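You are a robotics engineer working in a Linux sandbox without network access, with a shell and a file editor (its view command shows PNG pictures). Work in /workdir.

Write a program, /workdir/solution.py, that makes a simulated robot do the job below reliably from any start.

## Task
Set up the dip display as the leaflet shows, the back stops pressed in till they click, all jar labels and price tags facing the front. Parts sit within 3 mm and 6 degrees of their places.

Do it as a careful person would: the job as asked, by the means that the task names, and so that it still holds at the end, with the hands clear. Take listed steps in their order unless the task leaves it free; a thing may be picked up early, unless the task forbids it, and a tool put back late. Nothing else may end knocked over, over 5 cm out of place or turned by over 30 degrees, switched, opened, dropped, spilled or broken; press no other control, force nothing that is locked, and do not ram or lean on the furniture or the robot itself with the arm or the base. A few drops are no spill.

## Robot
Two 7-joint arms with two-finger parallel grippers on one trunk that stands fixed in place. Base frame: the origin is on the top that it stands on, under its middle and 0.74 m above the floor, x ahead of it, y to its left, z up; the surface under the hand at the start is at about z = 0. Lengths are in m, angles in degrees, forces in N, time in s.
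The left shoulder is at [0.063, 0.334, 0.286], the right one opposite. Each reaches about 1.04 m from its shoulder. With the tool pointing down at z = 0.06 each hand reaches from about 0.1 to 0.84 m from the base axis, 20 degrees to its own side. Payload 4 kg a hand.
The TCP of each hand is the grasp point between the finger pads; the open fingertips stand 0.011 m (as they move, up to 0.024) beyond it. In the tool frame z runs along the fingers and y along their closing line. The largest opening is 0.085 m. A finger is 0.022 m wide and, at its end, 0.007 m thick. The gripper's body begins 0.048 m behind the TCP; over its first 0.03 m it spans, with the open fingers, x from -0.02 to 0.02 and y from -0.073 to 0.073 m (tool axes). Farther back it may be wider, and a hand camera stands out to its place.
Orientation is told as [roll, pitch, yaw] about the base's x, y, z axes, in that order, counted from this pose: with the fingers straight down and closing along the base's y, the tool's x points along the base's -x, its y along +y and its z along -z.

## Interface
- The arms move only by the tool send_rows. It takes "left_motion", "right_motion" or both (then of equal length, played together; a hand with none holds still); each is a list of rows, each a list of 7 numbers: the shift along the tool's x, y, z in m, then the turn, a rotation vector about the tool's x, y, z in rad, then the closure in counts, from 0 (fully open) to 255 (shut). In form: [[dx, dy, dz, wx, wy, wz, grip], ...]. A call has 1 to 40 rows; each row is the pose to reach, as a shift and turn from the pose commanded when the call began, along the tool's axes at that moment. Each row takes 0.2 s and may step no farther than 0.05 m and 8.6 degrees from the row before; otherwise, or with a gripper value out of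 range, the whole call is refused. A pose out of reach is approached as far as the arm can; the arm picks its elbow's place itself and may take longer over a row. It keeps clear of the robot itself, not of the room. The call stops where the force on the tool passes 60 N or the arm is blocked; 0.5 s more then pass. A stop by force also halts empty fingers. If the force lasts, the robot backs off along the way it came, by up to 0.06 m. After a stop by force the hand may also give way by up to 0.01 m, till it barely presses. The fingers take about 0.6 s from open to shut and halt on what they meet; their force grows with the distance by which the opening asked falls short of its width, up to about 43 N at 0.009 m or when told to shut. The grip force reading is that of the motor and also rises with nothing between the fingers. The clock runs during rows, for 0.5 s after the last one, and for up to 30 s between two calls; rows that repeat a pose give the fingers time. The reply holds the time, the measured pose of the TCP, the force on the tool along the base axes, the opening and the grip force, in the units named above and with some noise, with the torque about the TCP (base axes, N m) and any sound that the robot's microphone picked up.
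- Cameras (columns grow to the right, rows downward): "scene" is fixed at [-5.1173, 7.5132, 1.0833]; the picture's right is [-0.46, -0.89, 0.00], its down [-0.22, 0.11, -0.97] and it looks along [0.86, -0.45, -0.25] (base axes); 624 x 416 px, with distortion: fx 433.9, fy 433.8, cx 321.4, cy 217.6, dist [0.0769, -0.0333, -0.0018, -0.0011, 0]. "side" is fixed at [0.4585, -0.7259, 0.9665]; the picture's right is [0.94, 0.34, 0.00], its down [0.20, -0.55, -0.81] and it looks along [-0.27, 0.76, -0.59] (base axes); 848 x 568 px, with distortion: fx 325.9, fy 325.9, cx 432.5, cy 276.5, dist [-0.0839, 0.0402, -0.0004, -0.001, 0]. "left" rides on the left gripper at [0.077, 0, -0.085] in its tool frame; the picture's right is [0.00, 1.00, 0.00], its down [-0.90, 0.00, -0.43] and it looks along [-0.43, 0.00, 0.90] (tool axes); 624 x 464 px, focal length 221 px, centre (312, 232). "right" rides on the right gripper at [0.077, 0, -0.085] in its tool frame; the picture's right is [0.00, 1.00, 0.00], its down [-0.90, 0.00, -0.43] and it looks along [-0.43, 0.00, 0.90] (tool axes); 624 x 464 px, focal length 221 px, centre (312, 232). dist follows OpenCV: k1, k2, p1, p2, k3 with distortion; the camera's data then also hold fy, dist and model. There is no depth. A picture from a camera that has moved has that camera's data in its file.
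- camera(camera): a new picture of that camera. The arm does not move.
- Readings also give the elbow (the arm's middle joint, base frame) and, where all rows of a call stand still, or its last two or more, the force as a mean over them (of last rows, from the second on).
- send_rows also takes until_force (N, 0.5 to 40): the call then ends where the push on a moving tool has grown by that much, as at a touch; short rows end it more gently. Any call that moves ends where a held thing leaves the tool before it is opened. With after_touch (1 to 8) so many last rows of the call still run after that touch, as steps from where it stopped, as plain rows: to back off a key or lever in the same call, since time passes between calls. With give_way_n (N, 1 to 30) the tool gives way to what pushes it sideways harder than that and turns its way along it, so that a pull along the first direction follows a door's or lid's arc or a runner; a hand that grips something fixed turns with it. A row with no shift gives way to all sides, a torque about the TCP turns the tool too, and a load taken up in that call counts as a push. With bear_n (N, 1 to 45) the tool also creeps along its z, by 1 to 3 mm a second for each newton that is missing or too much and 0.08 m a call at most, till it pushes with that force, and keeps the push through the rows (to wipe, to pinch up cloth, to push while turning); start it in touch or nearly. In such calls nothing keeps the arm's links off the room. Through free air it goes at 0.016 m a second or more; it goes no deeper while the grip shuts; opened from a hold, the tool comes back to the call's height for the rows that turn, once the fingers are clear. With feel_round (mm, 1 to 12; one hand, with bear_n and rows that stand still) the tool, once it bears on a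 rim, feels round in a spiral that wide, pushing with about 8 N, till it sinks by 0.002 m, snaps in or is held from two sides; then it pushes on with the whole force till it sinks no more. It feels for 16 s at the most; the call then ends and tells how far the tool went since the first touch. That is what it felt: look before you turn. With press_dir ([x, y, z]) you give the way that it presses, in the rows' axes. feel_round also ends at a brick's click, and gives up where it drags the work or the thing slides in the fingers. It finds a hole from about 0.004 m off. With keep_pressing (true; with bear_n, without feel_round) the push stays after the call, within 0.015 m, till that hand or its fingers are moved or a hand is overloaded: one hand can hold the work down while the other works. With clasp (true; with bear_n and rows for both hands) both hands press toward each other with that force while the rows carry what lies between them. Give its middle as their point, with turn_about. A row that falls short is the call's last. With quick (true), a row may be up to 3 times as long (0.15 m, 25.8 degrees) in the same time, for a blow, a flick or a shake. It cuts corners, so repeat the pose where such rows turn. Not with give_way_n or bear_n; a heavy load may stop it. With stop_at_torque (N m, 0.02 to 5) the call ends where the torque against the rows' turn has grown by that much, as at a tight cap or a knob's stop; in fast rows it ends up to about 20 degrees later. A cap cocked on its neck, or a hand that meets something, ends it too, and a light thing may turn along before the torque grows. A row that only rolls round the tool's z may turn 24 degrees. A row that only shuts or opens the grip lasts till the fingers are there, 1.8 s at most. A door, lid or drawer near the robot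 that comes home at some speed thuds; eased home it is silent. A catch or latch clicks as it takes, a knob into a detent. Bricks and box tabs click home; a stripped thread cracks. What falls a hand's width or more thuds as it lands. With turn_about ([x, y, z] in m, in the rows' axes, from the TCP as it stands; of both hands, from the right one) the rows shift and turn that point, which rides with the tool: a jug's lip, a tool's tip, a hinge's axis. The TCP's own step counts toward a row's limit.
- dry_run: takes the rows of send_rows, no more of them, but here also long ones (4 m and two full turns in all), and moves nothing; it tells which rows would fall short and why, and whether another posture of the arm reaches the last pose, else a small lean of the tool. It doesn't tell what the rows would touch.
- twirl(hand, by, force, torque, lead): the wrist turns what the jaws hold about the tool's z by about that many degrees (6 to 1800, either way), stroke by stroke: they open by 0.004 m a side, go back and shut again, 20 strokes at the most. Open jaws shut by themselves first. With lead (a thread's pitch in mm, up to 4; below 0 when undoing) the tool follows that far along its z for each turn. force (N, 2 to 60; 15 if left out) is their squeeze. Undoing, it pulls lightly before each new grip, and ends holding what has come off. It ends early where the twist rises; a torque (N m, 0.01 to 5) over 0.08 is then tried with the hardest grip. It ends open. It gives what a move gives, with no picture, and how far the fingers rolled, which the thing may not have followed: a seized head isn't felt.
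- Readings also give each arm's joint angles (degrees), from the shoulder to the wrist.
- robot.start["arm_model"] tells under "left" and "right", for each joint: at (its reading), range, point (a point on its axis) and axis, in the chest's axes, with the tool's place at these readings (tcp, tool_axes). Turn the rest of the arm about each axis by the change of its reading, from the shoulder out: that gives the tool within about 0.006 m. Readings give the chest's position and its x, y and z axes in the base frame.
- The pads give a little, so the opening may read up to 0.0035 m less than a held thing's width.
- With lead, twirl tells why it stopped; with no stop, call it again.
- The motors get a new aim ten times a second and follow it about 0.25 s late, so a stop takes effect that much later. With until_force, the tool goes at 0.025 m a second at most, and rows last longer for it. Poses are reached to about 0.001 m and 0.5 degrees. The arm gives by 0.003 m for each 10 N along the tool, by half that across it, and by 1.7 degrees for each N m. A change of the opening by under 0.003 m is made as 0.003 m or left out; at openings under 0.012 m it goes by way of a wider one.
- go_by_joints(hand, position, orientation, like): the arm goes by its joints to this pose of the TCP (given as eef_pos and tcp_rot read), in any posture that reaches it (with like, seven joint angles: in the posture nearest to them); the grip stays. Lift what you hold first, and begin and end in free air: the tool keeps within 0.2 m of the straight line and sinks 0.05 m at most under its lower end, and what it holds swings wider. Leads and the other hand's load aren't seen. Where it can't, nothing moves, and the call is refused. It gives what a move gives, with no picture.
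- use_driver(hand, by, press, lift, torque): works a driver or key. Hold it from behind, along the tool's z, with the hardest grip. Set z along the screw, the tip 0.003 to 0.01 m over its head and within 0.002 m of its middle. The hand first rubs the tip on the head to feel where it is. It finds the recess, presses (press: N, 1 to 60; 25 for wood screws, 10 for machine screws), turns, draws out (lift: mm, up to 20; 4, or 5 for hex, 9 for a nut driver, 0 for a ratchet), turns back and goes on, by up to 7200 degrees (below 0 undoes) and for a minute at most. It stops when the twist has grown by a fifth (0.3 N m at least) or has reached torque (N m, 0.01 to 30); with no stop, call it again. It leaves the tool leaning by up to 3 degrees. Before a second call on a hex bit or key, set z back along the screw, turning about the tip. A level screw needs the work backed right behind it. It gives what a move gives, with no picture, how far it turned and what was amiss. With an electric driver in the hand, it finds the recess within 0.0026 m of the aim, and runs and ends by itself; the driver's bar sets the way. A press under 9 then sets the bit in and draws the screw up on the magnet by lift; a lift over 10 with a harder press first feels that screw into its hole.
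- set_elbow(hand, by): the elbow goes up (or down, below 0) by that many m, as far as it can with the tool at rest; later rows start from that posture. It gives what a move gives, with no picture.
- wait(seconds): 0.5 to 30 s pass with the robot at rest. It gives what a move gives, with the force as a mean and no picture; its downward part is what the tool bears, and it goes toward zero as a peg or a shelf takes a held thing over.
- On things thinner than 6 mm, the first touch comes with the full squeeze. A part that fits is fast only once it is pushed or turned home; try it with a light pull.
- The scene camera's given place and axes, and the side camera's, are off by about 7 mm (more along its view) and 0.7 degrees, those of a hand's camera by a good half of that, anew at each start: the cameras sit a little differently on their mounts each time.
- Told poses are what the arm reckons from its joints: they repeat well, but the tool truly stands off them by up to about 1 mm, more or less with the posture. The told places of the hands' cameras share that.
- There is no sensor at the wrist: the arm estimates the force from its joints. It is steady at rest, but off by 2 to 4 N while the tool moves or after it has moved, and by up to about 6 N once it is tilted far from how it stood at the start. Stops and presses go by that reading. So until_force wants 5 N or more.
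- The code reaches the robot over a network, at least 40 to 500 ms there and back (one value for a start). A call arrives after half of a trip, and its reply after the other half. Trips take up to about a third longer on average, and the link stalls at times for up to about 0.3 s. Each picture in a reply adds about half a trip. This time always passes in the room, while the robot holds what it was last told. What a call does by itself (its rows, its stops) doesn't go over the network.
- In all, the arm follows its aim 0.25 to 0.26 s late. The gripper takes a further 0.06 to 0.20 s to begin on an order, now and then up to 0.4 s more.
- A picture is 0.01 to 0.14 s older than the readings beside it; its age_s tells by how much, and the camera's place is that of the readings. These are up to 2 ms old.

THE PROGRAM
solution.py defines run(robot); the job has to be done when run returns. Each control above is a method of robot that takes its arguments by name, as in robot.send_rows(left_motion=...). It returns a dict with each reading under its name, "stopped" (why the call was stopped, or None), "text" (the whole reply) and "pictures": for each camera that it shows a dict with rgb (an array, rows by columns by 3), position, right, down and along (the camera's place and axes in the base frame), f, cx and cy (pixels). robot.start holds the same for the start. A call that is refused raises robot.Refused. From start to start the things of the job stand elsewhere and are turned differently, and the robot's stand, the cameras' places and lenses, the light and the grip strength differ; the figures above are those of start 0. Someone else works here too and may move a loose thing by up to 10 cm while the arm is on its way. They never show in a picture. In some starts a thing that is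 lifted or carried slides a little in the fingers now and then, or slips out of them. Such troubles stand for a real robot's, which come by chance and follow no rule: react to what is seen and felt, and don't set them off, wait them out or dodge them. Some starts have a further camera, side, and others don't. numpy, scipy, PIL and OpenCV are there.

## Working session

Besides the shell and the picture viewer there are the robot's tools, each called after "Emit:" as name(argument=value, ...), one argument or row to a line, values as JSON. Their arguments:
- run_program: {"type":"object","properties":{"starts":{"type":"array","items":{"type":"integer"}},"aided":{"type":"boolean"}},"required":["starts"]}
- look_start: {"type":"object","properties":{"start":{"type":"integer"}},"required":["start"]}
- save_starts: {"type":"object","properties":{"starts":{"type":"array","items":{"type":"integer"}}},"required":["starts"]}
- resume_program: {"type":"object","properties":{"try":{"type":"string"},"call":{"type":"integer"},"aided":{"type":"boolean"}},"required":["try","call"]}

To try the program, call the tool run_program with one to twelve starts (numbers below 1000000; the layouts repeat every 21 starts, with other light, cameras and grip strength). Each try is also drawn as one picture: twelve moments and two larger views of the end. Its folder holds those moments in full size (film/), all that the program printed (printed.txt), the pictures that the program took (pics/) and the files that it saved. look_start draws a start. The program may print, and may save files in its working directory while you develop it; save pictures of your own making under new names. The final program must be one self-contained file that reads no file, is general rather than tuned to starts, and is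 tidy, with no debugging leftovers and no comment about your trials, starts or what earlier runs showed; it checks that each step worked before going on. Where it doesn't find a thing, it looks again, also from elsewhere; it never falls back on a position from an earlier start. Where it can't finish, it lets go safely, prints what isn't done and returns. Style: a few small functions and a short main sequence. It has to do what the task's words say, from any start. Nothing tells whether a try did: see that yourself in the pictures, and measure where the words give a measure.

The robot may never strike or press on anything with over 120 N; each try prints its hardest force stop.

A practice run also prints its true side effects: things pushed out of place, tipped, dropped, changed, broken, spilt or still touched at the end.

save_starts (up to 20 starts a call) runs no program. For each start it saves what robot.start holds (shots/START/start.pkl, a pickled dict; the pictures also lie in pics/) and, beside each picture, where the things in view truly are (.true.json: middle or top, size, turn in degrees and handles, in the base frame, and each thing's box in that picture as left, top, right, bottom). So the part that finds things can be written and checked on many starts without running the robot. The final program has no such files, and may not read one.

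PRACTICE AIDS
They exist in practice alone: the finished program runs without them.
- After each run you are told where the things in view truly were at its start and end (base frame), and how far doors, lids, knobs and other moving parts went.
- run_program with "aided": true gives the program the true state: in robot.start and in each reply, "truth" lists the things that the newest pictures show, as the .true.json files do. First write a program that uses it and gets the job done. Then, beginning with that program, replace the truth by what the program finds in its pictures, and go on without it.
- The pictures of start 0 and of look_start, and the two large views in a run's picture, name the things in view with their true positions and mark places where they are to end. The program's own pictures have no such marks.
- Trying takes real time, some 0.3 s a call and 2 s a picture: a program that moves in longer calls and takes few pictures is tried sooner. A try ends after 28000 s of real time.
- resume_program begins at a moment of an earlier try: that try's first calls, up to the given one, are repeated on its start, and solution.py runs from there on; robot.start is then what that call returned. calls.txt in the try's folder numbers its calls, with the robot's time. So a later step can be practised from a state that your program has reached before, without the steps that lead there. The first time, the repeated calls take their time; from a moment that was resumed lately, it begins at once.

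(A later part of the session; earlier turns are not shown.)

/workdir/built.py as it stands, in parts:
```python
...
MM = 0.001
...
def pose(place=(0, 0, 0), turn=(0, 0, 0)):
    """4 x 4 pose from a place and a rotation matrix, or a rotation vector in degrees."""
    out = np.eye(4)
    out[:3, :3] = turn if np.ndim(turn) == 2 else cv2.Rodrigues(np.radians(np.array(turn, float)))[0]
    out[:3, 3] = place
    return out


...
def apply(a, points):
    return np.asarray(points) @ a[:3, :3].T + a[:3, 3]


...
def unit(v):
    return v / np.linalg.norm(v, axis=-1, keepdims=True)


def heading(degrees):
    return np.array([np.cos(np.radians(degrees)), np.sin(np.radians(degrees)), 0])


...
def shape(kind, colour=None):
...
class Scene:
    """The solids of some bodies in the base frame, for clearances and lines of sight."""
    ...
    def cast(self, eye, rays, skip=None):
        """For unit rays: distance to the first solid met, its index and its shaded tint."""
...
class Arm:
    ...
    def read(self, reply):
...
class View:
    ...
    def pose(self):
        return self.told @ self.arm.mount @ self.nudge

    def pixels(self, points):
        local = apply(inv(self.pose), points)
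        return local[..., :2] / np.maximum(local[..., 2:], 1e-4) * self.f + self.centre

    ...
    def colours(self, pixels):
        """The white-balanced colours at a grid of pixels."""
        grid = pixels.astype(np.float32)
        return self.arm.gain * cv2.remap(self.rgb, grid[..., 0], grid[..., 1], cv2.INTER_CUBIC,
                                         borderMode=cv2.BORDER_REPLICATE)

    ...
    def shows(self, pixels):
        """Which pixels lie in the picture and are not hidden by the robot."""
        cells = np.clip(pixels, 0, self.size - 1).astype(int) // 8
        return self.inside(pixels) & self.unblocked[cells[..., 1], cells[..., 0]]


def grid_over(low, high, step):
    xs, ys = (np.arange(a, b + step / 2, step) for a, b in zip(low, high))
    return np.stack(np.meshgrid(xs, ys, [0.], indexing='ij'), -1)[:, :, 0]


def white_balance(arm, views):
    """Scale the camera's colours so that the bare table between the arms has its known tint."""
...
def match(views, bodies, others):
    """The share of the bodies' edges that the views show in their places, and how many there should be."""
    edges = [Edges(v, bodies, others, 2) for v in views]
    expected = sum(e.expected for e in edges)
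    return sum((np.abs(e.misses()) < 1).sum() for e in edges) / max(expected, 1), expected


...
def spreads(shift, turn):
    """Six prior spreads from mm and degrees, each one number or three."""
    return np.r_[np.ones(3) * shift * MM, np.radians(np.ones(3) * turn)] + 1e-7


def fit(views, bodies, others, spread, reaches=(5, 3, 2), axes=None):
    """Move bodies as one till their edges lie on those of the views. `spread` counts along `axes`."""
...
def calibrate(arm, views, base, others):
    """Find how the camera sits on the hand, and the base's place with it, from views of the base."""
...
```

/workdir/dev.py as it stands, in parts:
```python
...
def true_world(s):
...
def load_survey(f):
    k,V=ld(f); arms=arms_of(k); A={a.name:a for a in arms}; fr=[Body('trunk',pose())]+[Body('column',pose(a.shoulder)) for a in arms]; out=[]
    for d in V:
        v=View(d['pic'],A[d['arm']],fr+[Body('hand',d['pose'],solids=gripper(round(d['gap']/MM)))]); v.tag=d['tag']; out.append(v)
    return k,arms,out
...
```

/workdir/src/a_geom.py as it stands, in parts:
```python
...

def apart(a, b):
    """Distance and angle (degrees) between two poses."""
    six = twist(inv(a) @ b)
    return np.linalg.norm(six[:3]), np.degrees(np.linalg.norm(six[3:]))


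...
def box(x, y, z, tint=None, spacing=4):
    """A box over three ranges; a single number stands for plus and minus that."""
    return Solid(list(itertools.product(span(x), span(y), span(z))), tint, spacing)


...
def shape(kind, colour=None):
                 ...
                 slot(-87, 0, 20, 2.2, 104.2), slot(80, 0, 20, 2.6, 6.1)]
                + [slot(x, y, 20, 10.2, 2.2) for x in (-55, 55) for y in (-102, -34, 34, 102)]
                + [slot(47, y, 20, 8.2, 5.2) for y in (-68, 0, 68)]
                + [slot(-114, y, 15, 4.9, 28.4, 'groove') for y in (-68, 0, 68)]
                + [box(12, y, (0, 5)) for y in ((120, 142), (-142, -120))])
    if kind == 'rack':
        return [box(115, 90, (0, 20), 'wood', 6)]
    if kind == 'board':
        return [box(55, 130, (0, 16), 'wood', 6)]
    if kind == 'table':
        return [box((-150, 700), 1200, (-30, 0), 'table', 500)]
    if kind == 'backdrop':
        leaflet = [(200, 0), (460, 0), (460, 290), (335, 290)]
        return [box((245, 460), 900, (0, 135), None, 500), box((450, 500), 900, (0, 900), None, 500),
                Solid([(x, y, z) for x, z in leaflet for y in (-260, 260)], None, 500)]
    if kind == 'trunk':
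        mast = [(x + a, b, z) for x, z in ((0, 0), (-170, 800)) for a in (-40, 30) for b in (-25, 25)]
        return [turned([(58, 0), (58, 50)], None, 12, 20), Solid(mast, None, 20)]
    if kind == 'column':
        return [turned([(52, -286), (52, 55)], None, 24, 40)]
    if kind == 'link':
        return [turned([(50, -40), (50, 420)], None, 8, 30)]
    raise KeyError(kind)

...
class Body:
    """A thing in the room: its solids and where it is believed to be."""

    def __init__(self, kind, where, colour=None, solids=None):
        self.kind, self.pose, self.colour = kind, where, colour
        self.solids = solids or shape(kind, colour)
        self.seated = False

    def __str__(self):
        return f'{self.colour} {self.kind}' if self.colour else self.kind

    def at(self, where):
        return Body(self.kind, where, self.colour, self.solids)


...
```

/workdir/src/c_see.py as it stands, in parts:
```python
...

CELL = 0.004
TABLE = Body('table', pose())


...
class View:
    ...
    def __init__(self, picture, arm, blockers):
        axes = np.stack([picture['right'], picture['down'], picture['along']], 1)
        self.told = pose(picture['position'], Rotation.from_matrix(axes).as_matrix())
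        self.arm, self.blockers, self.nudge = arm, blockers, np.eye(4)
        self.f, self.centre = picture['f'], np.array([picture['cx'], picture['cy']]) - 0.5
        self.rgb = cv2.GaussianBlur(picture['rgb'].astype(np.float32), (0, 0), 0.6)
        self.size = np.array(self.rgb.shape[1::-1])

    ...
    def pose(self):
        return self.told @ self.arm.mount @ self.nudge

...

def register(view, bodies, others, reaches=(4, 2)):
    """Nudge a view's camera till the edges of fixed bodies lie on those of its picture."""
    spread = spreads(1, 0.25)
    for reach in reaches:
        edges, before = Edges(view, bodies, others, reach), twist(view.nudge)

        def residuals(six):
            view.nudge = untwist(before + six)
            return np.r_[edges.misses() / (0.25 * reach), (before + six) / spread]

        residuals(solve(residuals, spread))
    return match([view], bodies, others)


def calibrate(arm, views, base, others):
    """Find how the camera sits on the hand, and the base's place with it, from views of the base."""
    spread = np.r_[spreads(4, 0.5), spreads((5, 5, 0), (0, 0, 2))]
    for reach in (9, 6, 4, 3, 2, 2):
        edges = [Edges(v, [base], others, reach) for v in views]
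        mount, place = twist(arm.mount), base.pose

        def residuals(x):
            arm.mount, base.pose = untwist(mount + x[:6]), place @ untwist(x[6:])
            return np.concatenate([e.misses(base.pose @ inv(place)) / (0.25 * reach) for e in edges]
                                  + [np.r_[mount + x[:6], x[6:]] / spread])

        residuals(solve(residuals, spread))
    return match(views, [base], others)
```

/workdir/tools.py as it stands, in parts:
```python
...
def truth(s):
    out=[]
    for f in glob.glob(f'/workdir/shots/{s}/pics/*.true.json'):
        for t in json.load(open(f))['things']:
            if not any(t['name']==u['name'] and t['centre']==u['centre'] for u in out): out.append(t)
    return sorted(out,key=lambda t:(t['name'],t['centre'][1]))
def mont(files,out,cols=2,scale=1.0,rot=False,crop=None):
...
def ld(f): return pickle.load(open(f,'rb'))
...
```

```bash
cd /workdir && cat > t10.py <<'E'
from dev import *
def prep(f):
    k,arms,V=load_survey(f); W=true_world(k); g=lambda kind:[b for b in W if b.kind==kind]
    S=[v for v in V if v.tag=='survey']; base=g('base')[0]
    for a in arms:
        white_balance(a,[v for v in S if v.arm is a]); calibrate(a,[v for v in V if v.tag=='cal' and v.arm is a],base,[b for b in W if b is not base])
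    return W,V,g
if __name__=='__main__':
  rows=[]
  for f in ('runs/009_start21/views.pkl',):
    W,V,g=prep(f)
    for b in g('jar'):
        others=[x for x in W if x is not b]; sc=Scene(W)
        near=sorted(V,key=lambda v:-match([v],[b],others)[1])[:4]
        p0=b.pose.copy(); print(b,fit(near,[b],others,spreads((3,3,0),0)),(b.pose-p0)[:3,3]*1000)
        phi=np.arange(-180,180,1.); z=np.arange(60,0,-0.5)*MM
        N=np.array([-heading(a) for a in phi]); P=apply(b.pose,N[None]*0.027+z[:,None,None]*Z); N=N@b.pose[:3,:3].T
        for v in near:
            eye=v.pose[:3,3]; s=unit(P-eye); px=v.pixels(P)
            ok=(-(s*N).sum(-1)>0.12)&v.shows(px)&(Scene(others).cast(eye,s.reshape(-1,3))[0].reshape(ok.shape if 0 else s.shape[:2])>np.linalg.norm(P-eye,axis=2))
            im=(v.colours(px)*ok[...,None]).clip(0,255)[...,::-1].astype('u1').copy()
            for a in (-75,0,75): im[:6,180+a]=(255,0,255); im[-6:,180+a]=(255,0,255)
            im[::20,:5]=255; rows.append(im)
  mont(rows,'m1.png',4,1.3)
E
OMP_NUM_THREADS=1 python t10.py
```

```text
green jar (np.float64(0.775974025974026), np.int64(308)) [ 0.56   -0.9247 -0.    ]
green jar (np.float64(0.8225806451612904), np.int64(310)) [ 0.5281 -0.8393 -0.    ]
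red jar (np.float64(0.7987012987012987), np.int64(308)) [ 0.8423 -0.9421 -0.    ]
red jar (np.float64(0.8603896103896104), np.int64(308)) [ 0.3161 -1.0308 -0.    ]
yellow jar (np.float64(0.6885964912280702), np.int64(228)) [ 1.0413  0.0772 -0.    ]
yellow jar (np.float64(0.757201646090535), np.int64(243)) [ 0.6695 -0.8972 -0.    ]
```

View /workdir/m1.png

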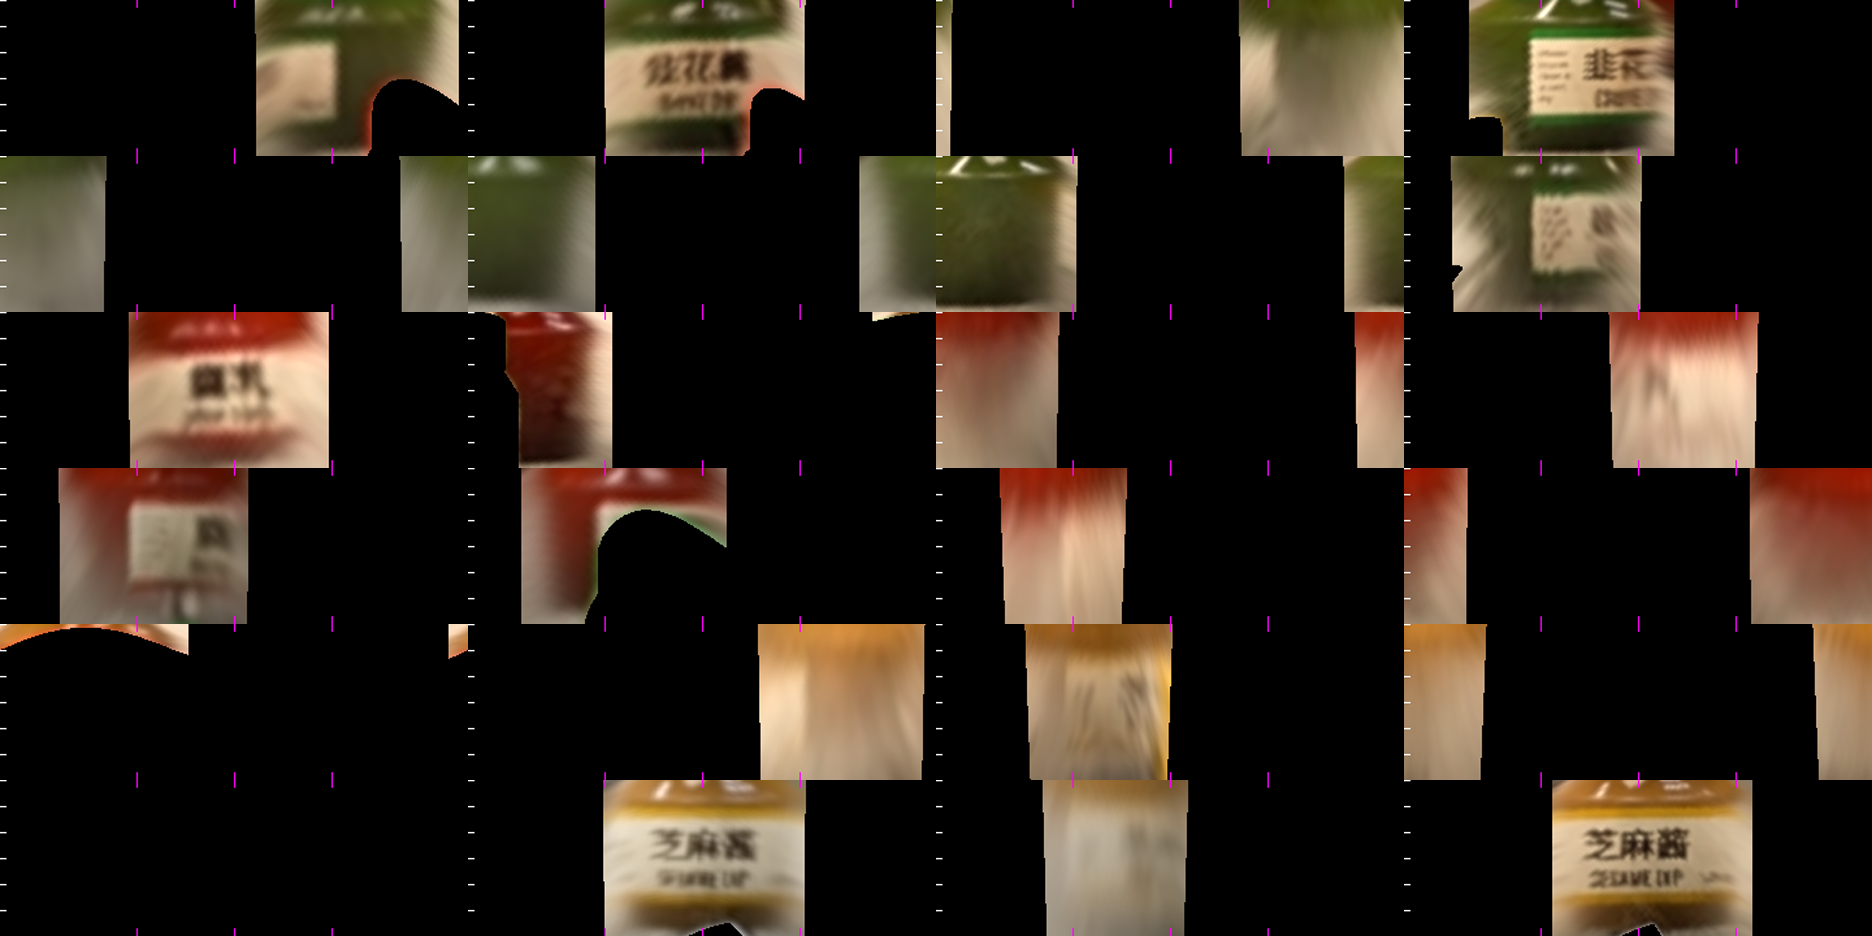

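```bash
cd /workdir && df -h . /tmp | cat; ls runs/009_start21/pics | head; head -c 1500 runs/009_start21/calls.txt; cat runs/009_start21/log.txt; cat runs/009_start21/printed.txt | head -60; python - <<'E'
from tools import *
s=ld('shots/0/start.pkl'); print(s.keys()); print(s['arm_model']['left']['range'])
for t in truth(0)[:3]: print(t)
E
```

```text
Filesystem      Size  Used Avail Use% Mounted on
/dev/vda        252G  1.8G   80G   3% /
/dev/vda        252G  1.8G   80G   3% /
000_left.json
000_left.png
000_right.json
000_right.png
000_scene.json
000_scene.png
000_side.json
000_side.png
013_left.json
013_left.png
1 0.3 s dry_run
2 4.3 s send_rows
3 4.6 s dry_run
4 4.9 s dry_run
5 5.2 s dry_run
6 12.7 s go_by_joints
7 13.7 s send_rows
8 14.0 s dry_run
9 18.8 s send_rows
10 19.1 s camera
11 19.5 s dry_run
12 22.9 s send_rows
13 23.1 s camera
14 23.5 s dry_run
15 26.1 s send_rows
16 26.4 s camera
17 26.8 s dry_run
18 31.6 s send_rows
19 31.8 s camera
20 32.3 s dry_run
21 34.9 s send_rows
22 35.1 s camera
23 35.6 s dry_run
24 38.3 s send_rows
25 38.6 s camera
26 39.1 s dry_run
27 39.4 s dry_run
28 39.8 s dry_run
29 47.7 s go_by_joints
30 49.6 s send_rows
31 49.9 s camera
32 50.4 s dry_run
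33 53.9 s send_rows
34 54.2 s camera
35 54.7 s dry_run
36 58.3 s send_rows
37 58.5 s camera
38 58.9 s dry_run
39 62.5 s send_rows
40 62.8 s camera
41 63.2 s dry_run
42 66.0 s send_rows
43 66.3 s camera
44 66.8 s dry_run
45 69.6 s send_rows
46 69.9 s camera
47 70.3 s dry_run
48 75.1 s send_rows
49 76.7 s send_rows
50 77.0 s camera
51 77.5 s dry_run
52 81.2 s send_rows
53 81.6 s dry_run
54 86.5 s send_rows
55 90.1 s send_rows
56 90.3 s camera
57 90.7 s dry_run
58 94.5 s send_rows
59 94.8 s camera
60 95.2 s dry_run
61 98.8 s send_rows
62 99.0 s camera
63 99.5 s dry_run
64 103.1 s send_rows
65 103.3 s camera
66 103.8 s dry_run
67 106.3 s send_rows
68 106.6 s camera
69 107.1 s dry_run
70 109.8 s send_rows
71 110.2 s camera
72 110.6 s dry_run
73 115.1 s send_rows
74 115.5 s camera
75 116.0 s dry_run
76 118.7 s send_rows
77 119.0 s camera
78 119.4 s dry_run
79 124.2 s send_rows
80 126.0 s send_rows
81 126.2 s clayout 0
left [70.38  0.36  0.34 -0.3  -0.2  -0.69] [-32.2, 7.4, 44.5, 94.4, -5.5, 80.3, 7.6] [0.0008 0.4694] 2.8s
right [-69.85   0.36   0.34  -0.2    0.1   -0.35] [-64.2, 6.9, 6.8, 93.1, -0.6, 80.2, 0.9] [0.0006 0.2999] 8.4s
left [-34.26   0.33   0.38  -0.3    0.3   -0.74] [26.0, 3.0, -8.6, 90.1, 0.2, 87.2, 0.4] [0.0036 0.4243] 3.4s
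survey 1.0s
left [15.21  0.33  0.38 -0.1  -0.2   0.09] [-0.7, 1.5, 15.3, 91.7, -0.5, 86.6, 0.7] [0.0014 0.374 ] 2.5s
survey 0.7s
left [64.9   0.33  0.38  0.1   0.    0.2 ] [-27.1, 1.3, 39.6, 91.8, -0.8, 87.1, 1.6] [0.0013 0.1414] 2.0s
survey 1.0s
right [35.17  0.33  0.38  0.    0.2  -0.27] [-6.1, 4.6, -44.6, 89.7, 3.3, 87.2, -3.6] [0.0012 0.2236] 3.5s
survey 0.9s
right [-15.44   0.33   0.38   0.4   -0.1    0.54] [-32.3, 2.9, -17.6, 90.3, 0.4, 86.8, -0.2] [0.0013 0.4243] 2.1s
survey 0.7s
right [-64.82   0.33   0.38  -0.2   -0.3   -0.48] [-56.6, 1.6, 8.7, 91.2, 0.0, 86.8, 0.1] [0.0014 0.4694] 2.1s
survey 1.0s
left [ -73.01    0.25    0.13   23.82   -7.46 -137.11] [74.5, 15.7, 2.1, 138.1, 53.9, 29.0, 89.1] [0.0007 0.1895] 10.3s
cal 0.8s
left [-40.43   0.32   0.13   0.    -0.   -79.67] [45.0, 17.6, 5.9, 124.6, -2.8, 37.9, 82.9] [0.0014 0.1   ] 2.9s
cal 1.1s
left [-62.41   0.45   0.12  11.69  22.25  32.72] [85.2, 36.9, 34.5, 104.7, -5.5, 64.5, -19.8] [0.0007 0.3585] 2.9s
cal 0.7s
left [-49.15   0.33   0.13  -0.19  -0.07 109.05] [92.3, 26.8, 58.4, 124.0, -32.5, 46.1, -72.9] [0.0008 0.2236] 3.1s
cal 0.7s
left [-31.51   0.49   0.11 -12.67  21.58 151.45] [65.3, 51.2, 59.0, 96.5, -44.7, 86.6, -111.7] [0.001  0.4708] 2.2s
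cal 0.9s
left [  5.75   0.42   0.17   1.77  24.8  114.22] [36.4, 40.9, 67.0, 107.3, -25.1, 80.3, -78.0] [0.0016 0.7386] 2.2s
rack 0.7s
left [ 50.73   0.33   0.17 -15.44  19.39 -80.94] [-29.6, 17.5, 26.6, 123.2, -23.1, 64.7, 101.1] [0.0008 0.406 ] 4.7s
rack 0.8s
left [70.39  0.36  0.34 -0.2   0.2  -0.19] [-25.6, 8.7, 53.0, 94.4, -7.1, 80.7, 9.3] [0.0019 0.3466] 2.7s
right [  64.56    0.5     0.13   -0.03   -0.22 -124.36] [53.6, 37.5, -17.4, 89.9, 12.9, 54.3, -134.9] [0.0019 0.2999] 6.4s
cal 0.8s
right [ 70.76   0.63   0.12  -8.22  23.48 -40.81] [57.5, 58.4, -32.7, 58.8, 30.7, 94.9, -57.2] [0.0005 0.1388] 2.8s
cal 1.3s
right [59.06  0.47  0.13  0.05  0.09 61.04] [23.9, 50.1, -62.8, 94.6, 48.0, 66.4, 20.9] [0.0006 0.1414] 3.0s
cal 0.7s
right [ 80.29   0.45   0.13 -24.51  -4.09 129.64] [42.9, 53.0, -65.3, 101.0, 73.9, 80.0, 76.7] [0.0011 0.1927] 3.3s
cal 0.7s
right [ 44.98   0.61   0.11  17.57  17.79 135.14] [19.1, 72.8, -74.2, 65.0, 43.1, 88.4, 101.4] [0.0002 0.1687] 2.2s
cal 1.0s
right [ 69.7    0.39   0.22  -8.96  23.02 110.31] [22.1, 41.9, -77.5, 106.6, 34.6, 92.3, 67.2] [0.001  0.5101] 2.5s
board 0.9s
right [-27.73   0.15   0.22  21.83  11.72  87.41] [-109.6, 38.9, -121.5, 140.7, 10.4, 55.0, 37.8] [0.0006 0.4685] 3.6s
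board 1.0s
right [-12.65   0.33   0.21  24.35   5.57  72.65] [-67.3, 37.6, -82.0, 117.6, 16.0, 52.2, 39.7] [0.0013 0.1021] 2.2s
jars 0.6s
right [  47.88    0.48    0.21  -16.86   18.19 -137.81] [36.1, 31.3, -18.0, 91.3, 24.4, 80.5, -151.9] [0.0011 0.3606] 5.6s
jars 0.7s
right [-70.08   0.36   0.34   0.1   -0.    -0.02] [-66.7, 6.6, 4.2, 93.3, -0.6, 80.0, 0.8] [0.0007 0.1414] 5.5s
total 113.91388702392578
dict_keys(['stopped', 'text', 't', 'left_eef_pos', 'left_tcp_rot', 'left_ft_force', 'left_torque', 'left_finger_gap', 'left_grip_force', 'left_joint angles', 'left_elbow', 'right_eef_pos', 'right_tcp_rot', 'right_ft_force', 'right_torque', 'right_finger_gap', 'right_grip_force', 'right_joint angles', 'right_elbow', 'chest position', 'chest axes', 'pictures', 'arm_model'])
[[-175.0, 175.0], [-126.0, 126.0], [-175.0, 175.0], [2.0, 145.0], [-175.0, 175.0], [-117.0, 117.0], [-175.0, 175.0]]
{'name': 'back stop', 'centre': [0.214, -0.094, 0.037], 'size': [0.044, 0.032, 0.062], 'yaw': -82.0, 'tilt': 0, 'foot_top_z': [0.006, 0.068], 'box': [420, 372, 432, 391]}
{'name': 'front fence', 'centre': [0.269, 0.452, 0.023], 'size': [0.208, 0.004, 0.034], 'yaw': 6.0, 'tilt': 0, 'foot_top_z': [0.006, 0.04], 'box': [457, 288, 502, 298]}
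{'name': 'green chive dip jar', 'centre': [0.431, -0.199, 0.037], 'size': [0.054, 0.054, 0.074], 'yaw': -116.0, 'tilt': 0, 'foot_top_z': [0.0, 0.074], 'box': [473, 417, 493, 445]}
```

```bash
cd /workdir && cat > t11.py <<'E'
from t10 import *
from tools import rectify
ims=[]
for f in ('runs/009_start21/views.pkl','runs/009_start39/views.pkl'):
    W,V,g=prep(f)
    for name,kinds,z,half in (('board',('stop','tag','flag'),16,(75,150)),('rack',('divider','fence'),20,(130,110))):
        B=[b for b in W if b.kind in kinds]; H=g(name)[0]; vs=[v for v in V if v.tag in(name,'jars')]
        vs=sorted(vs,key=lambda v:-match([v],B,W)[1])[:2]
        print(fit(vs,B+[H],[b for b in W if b not in B+[H]],spreads((5,5,0),(0,0,3))))
        for v in vs:
            G=grid_over((-half[0]*MM,-half[1]*MM),(half[0]*MM,half[1]*MM),0.0005)+Z*z*MM
            im=v.colours(v.pixels(apply(H.pose,G))).clip(0,255)[...,::-1].astype('u1').copy()
            hx,hy=(55,130) if name=='board' else (115,90)
            for x in range(-hx,hx+1,5):
                for y in (-hy,hy): im[(x+half[0])*2,(y+half[1])*2]=(255,0,255)
            for y in range(-hy,hy+1,5):
                for x in (-hx,hx): im[(x+half[0])*2,(y+half[1])*2]=(255,0,255)
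            ims.append(im)
mont([ims[i] for i in (0,1,4,5)],'m1.png',2,1.5); mont([ims[i] for i in (2,3,6,7)],'m2.png',4,1.1)
E
OMP_NUM_THREADS=1 python t11.py
```

```text
(np.float64(0.7282948157401624), np.int64(1601))
(np.float64(0.883402736466389), np.int64(1681))
(np.float64(0.6796368352788587), np.int64(1542))
(np.float64(0.8892835997631735), np.int64(1689))
```

View /workdir/m1.png

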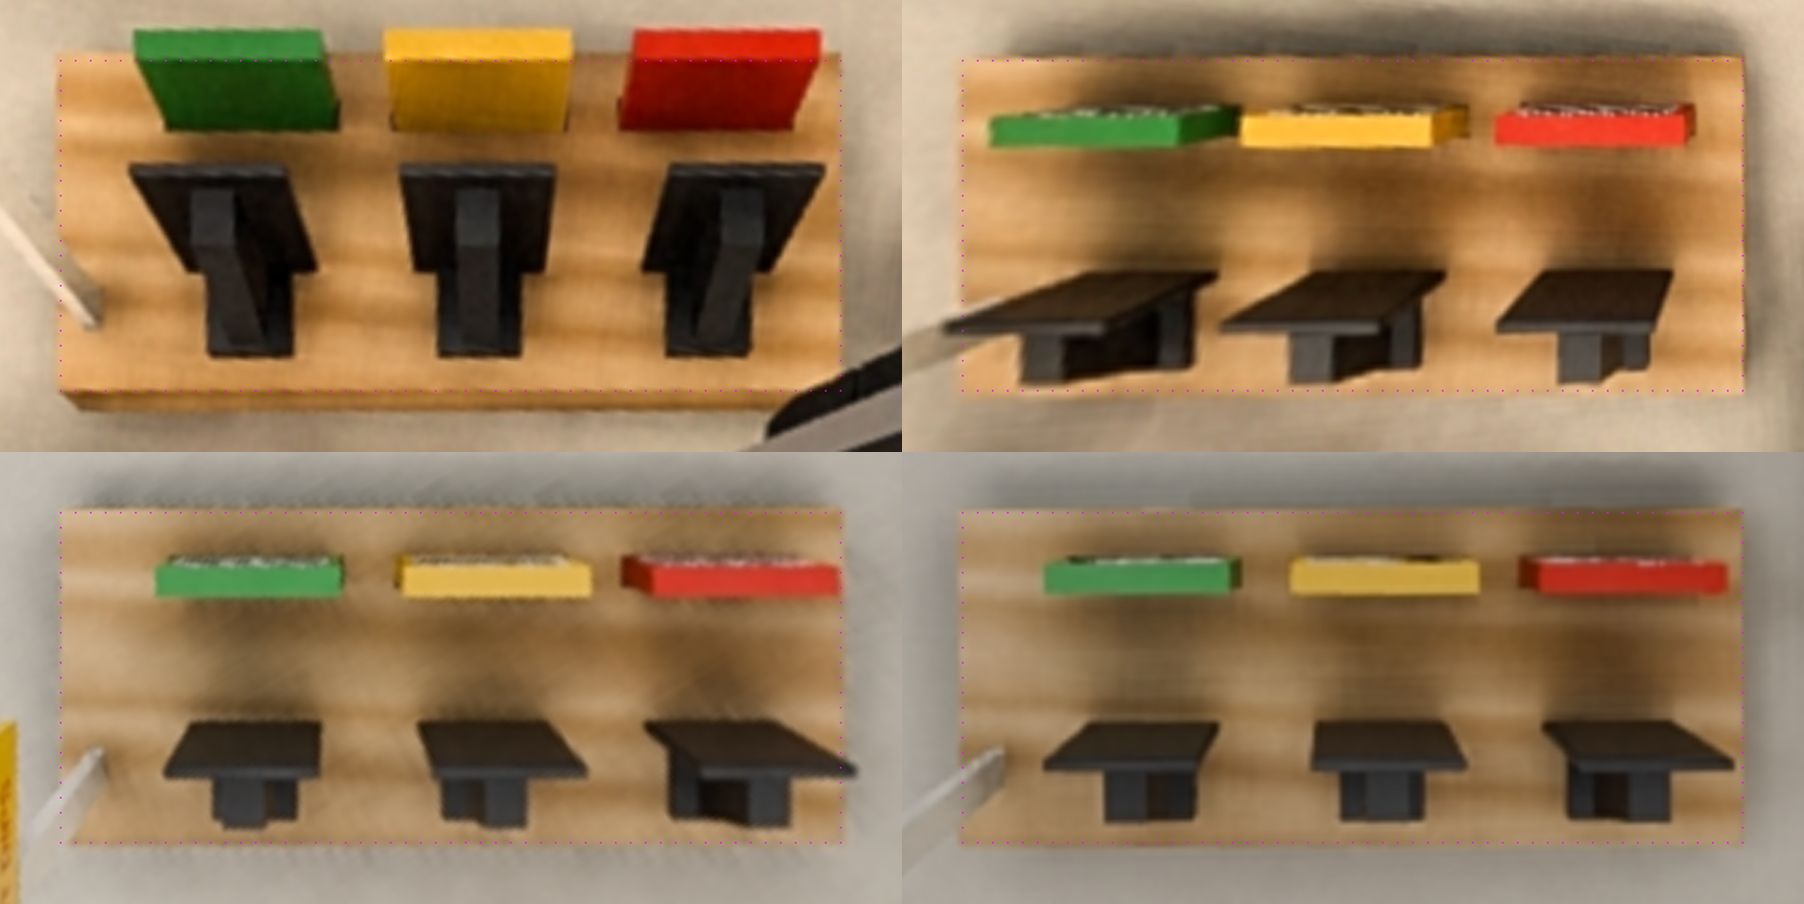

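View /workdir/m2.png

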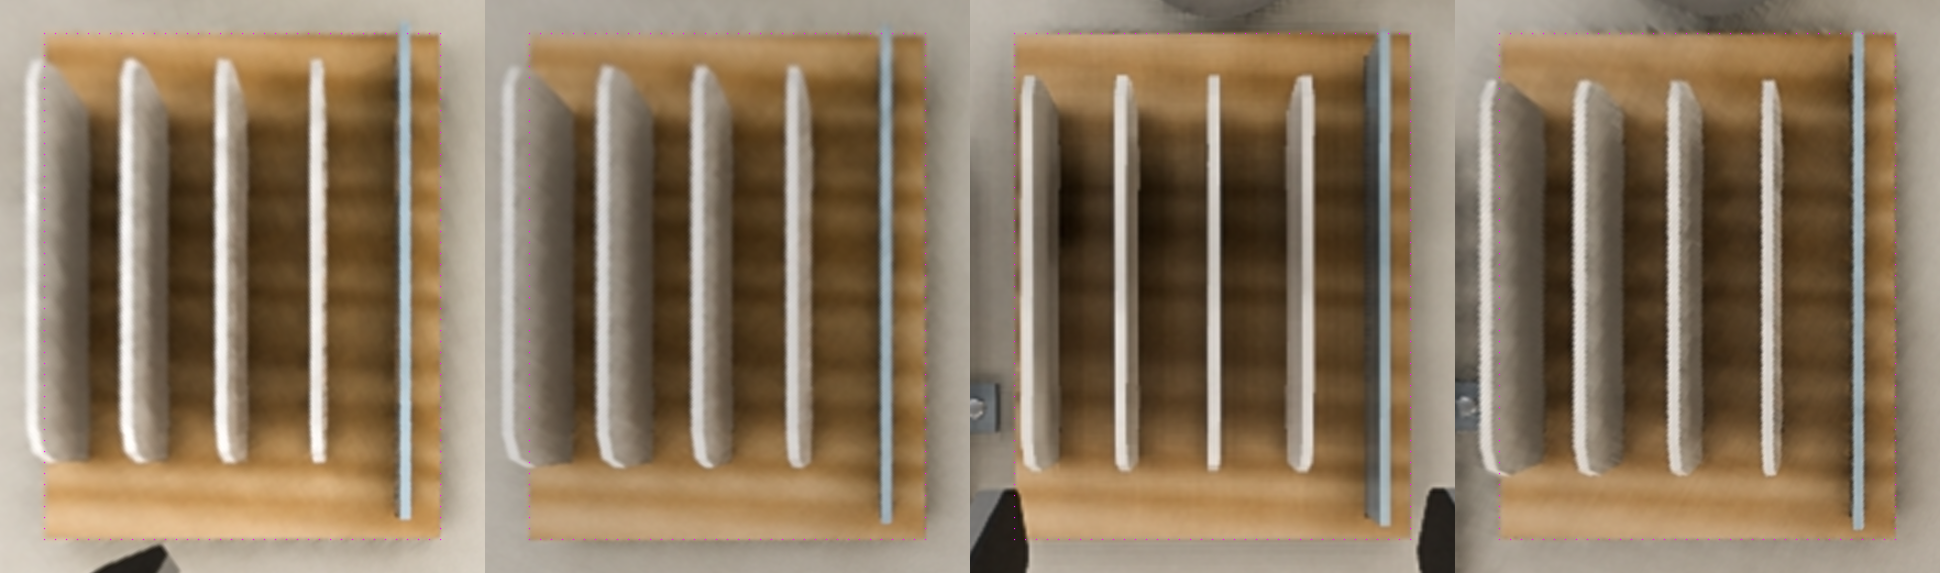

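```bash
cd /workdir && python - <<'E'
s=open('src/a_geom.py').read()
s=s.replace("box(55, 130, (0, 16), 'wood', 6)","box(56, 131, (0, 16), 'wood', 6)")
s=s.replace("""    if kind == 'trunk':""","""    if kind == 'unknown':
        return [box(900, 1200, (0, 165), None, 900)]
    if kind == 'trunk':""")
s=s.replace('''    """A thing in the room: its solids and where it is believed to be."""

    def __init__(self, kind, where, colour=None, solids=None):
        self.kind, self.pose, self.colour = kind, where, colour
        self.solids = solids or shape(kind, colour)
        self.seated = False
''','''    """A thing in the room: its solids, where it is believed to be, and the holder that it stands in."""

    def __init__(self, kind, where, colour=None, solids=None):
        self.kind, self.pose, self.colour = kind, where, colour
        self.solids = solids or shape(kind, colour)
        self.holder, self.seated = None, False
''')
s=s.replace('''def apart(a, b):''','''def at_mm(x, y, z, yaw=0):
    return pose(np.array([x, y, z]) * MM, Z * yaw)


def apart(a, b):''')
open('src/a_geom.py','w').write(s)

s=open('src/c_see.py').read()
a=s.index('def register('); b=s.index('def calibrate(')
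s=s[:a]+s[b:]
s=s.replace("self.arm, self.blockers, self.nudge = arm, blockers, np.eye(4)","self.arm, self.blockers = arm, blockers")
s=s.replace("return self.told @ self.arm.mount @ self.nudge","return self.told @ self.arm.mount")
s+='''

def label_profile(view, jar, others):
    """For each degree round a jar: how much the view shows pale label rather than filling, and the weight of that."""
    normals = np.array([heading(a) for a in range(360)])
    points = apply(jar.pose, normals * 0.027 + np.arange(18, 43, 3)[:, None, None] * MM * Z)
    sight, pixels = points - view.pose[:3, 3], view.pixels(points)
    far = np.linalg.norm(sight, axis=2)
    facing = -(unit(sight) * (normals @ jar.pose[:3, :3].T)).sum(-1)
    free = Scene(others).cast(view.pose[:3, 3], unit(sight).reshape(-1, 3))[0].reshape(far.shape) > far
    free = cv2.erode(np.tile(free & view.shows(pixels), 3).astype(np.uint8), np.ones((3, 9)))[:, 360:720]
    weight = free * ((facing - 0.35) / 0.25).clip(0, 1) * (0.22 / far) ** 2
    colours = view.colours(pixels)
    pale = (colours.min(-1) - 0.56 * colours.max(-1)) / (colours.max(-1) + 20)
    return ((pale / 0.12).clip(-1, 1) * weight).mean(0), weight.mean(0)


def read_label(views, jar, others):
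    """Turn a jar's pose to its label; how well each of the label's two ends was seen."""
    pale, weight = np.sum([label_profile(v, jar, others) for v in views], 0)
    pale, off = pale / (weight + 0.3), np.abs((np.arange(360) - np.arange(360)[:, None]) % 360 - 180)
    agreement = (LABEL - off).clip(-3, 3) @ pale
    turn = agreement.argmax()
    jar.pose = jar.pose @ pose(turn=Z * turn)
    ends = [np.roll(pale, -turn - 180 - side * LABEL)[side * np.r_[-12:-3, 4:13]] for side in (-1, 1)]
    return [min(end[:9].mean(), -end[9:].mean()) for end in ends]
'''
s=s.replace("CELL = 0.004\n","CELL = 0.004\nLABEL = 80  # a jar's label reaches this many degrees to either side of its front\n")
open('src/c_see.py','w').write(s)
E
cat > t12.py <<'E'
from t10 import *
for f in ('runs/009_start21/views.pkl','runs/009_start39/views.pkl'):
    W,V,g=prep(f)
    for b in g('jar'):
        others=[x for x in W if x is not b]
        near=sorted(V,key=lambda v:-match([v],[b],others)[1])[:4]
        fit(near,[b],others,spreads((3,3,0),0)); p0=b.pose.copy(); b.pose=pose(b.pose[:3,3])
        e=read_label(V,b,others); print(b,np.round(e,2),err(p0,b.pose)[5])
E
OMP_NUM_THREADS=1 python t12.py
```

```text
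green jar [0.36 0.25] -3.0
green jar [0.51 0.03] -1.0
red jar [0.03 0.  ] 1.0
red jar [0.3 0. ] -2.0
yellow jar [0.26 0.17] 2.0
yellow jar [0.49 0.43] -1.0
green jar [-0.   -0.02] -22.0
green jar [-0.04 -0.16] -43.0
red jar [0.26 0.  ] 6.0
red jar [0.19 0.1 ] 8.0
yellow jar [0.16 0.  ] -5.0
yellow jar [ 0.77 -0.01] 3.0
```

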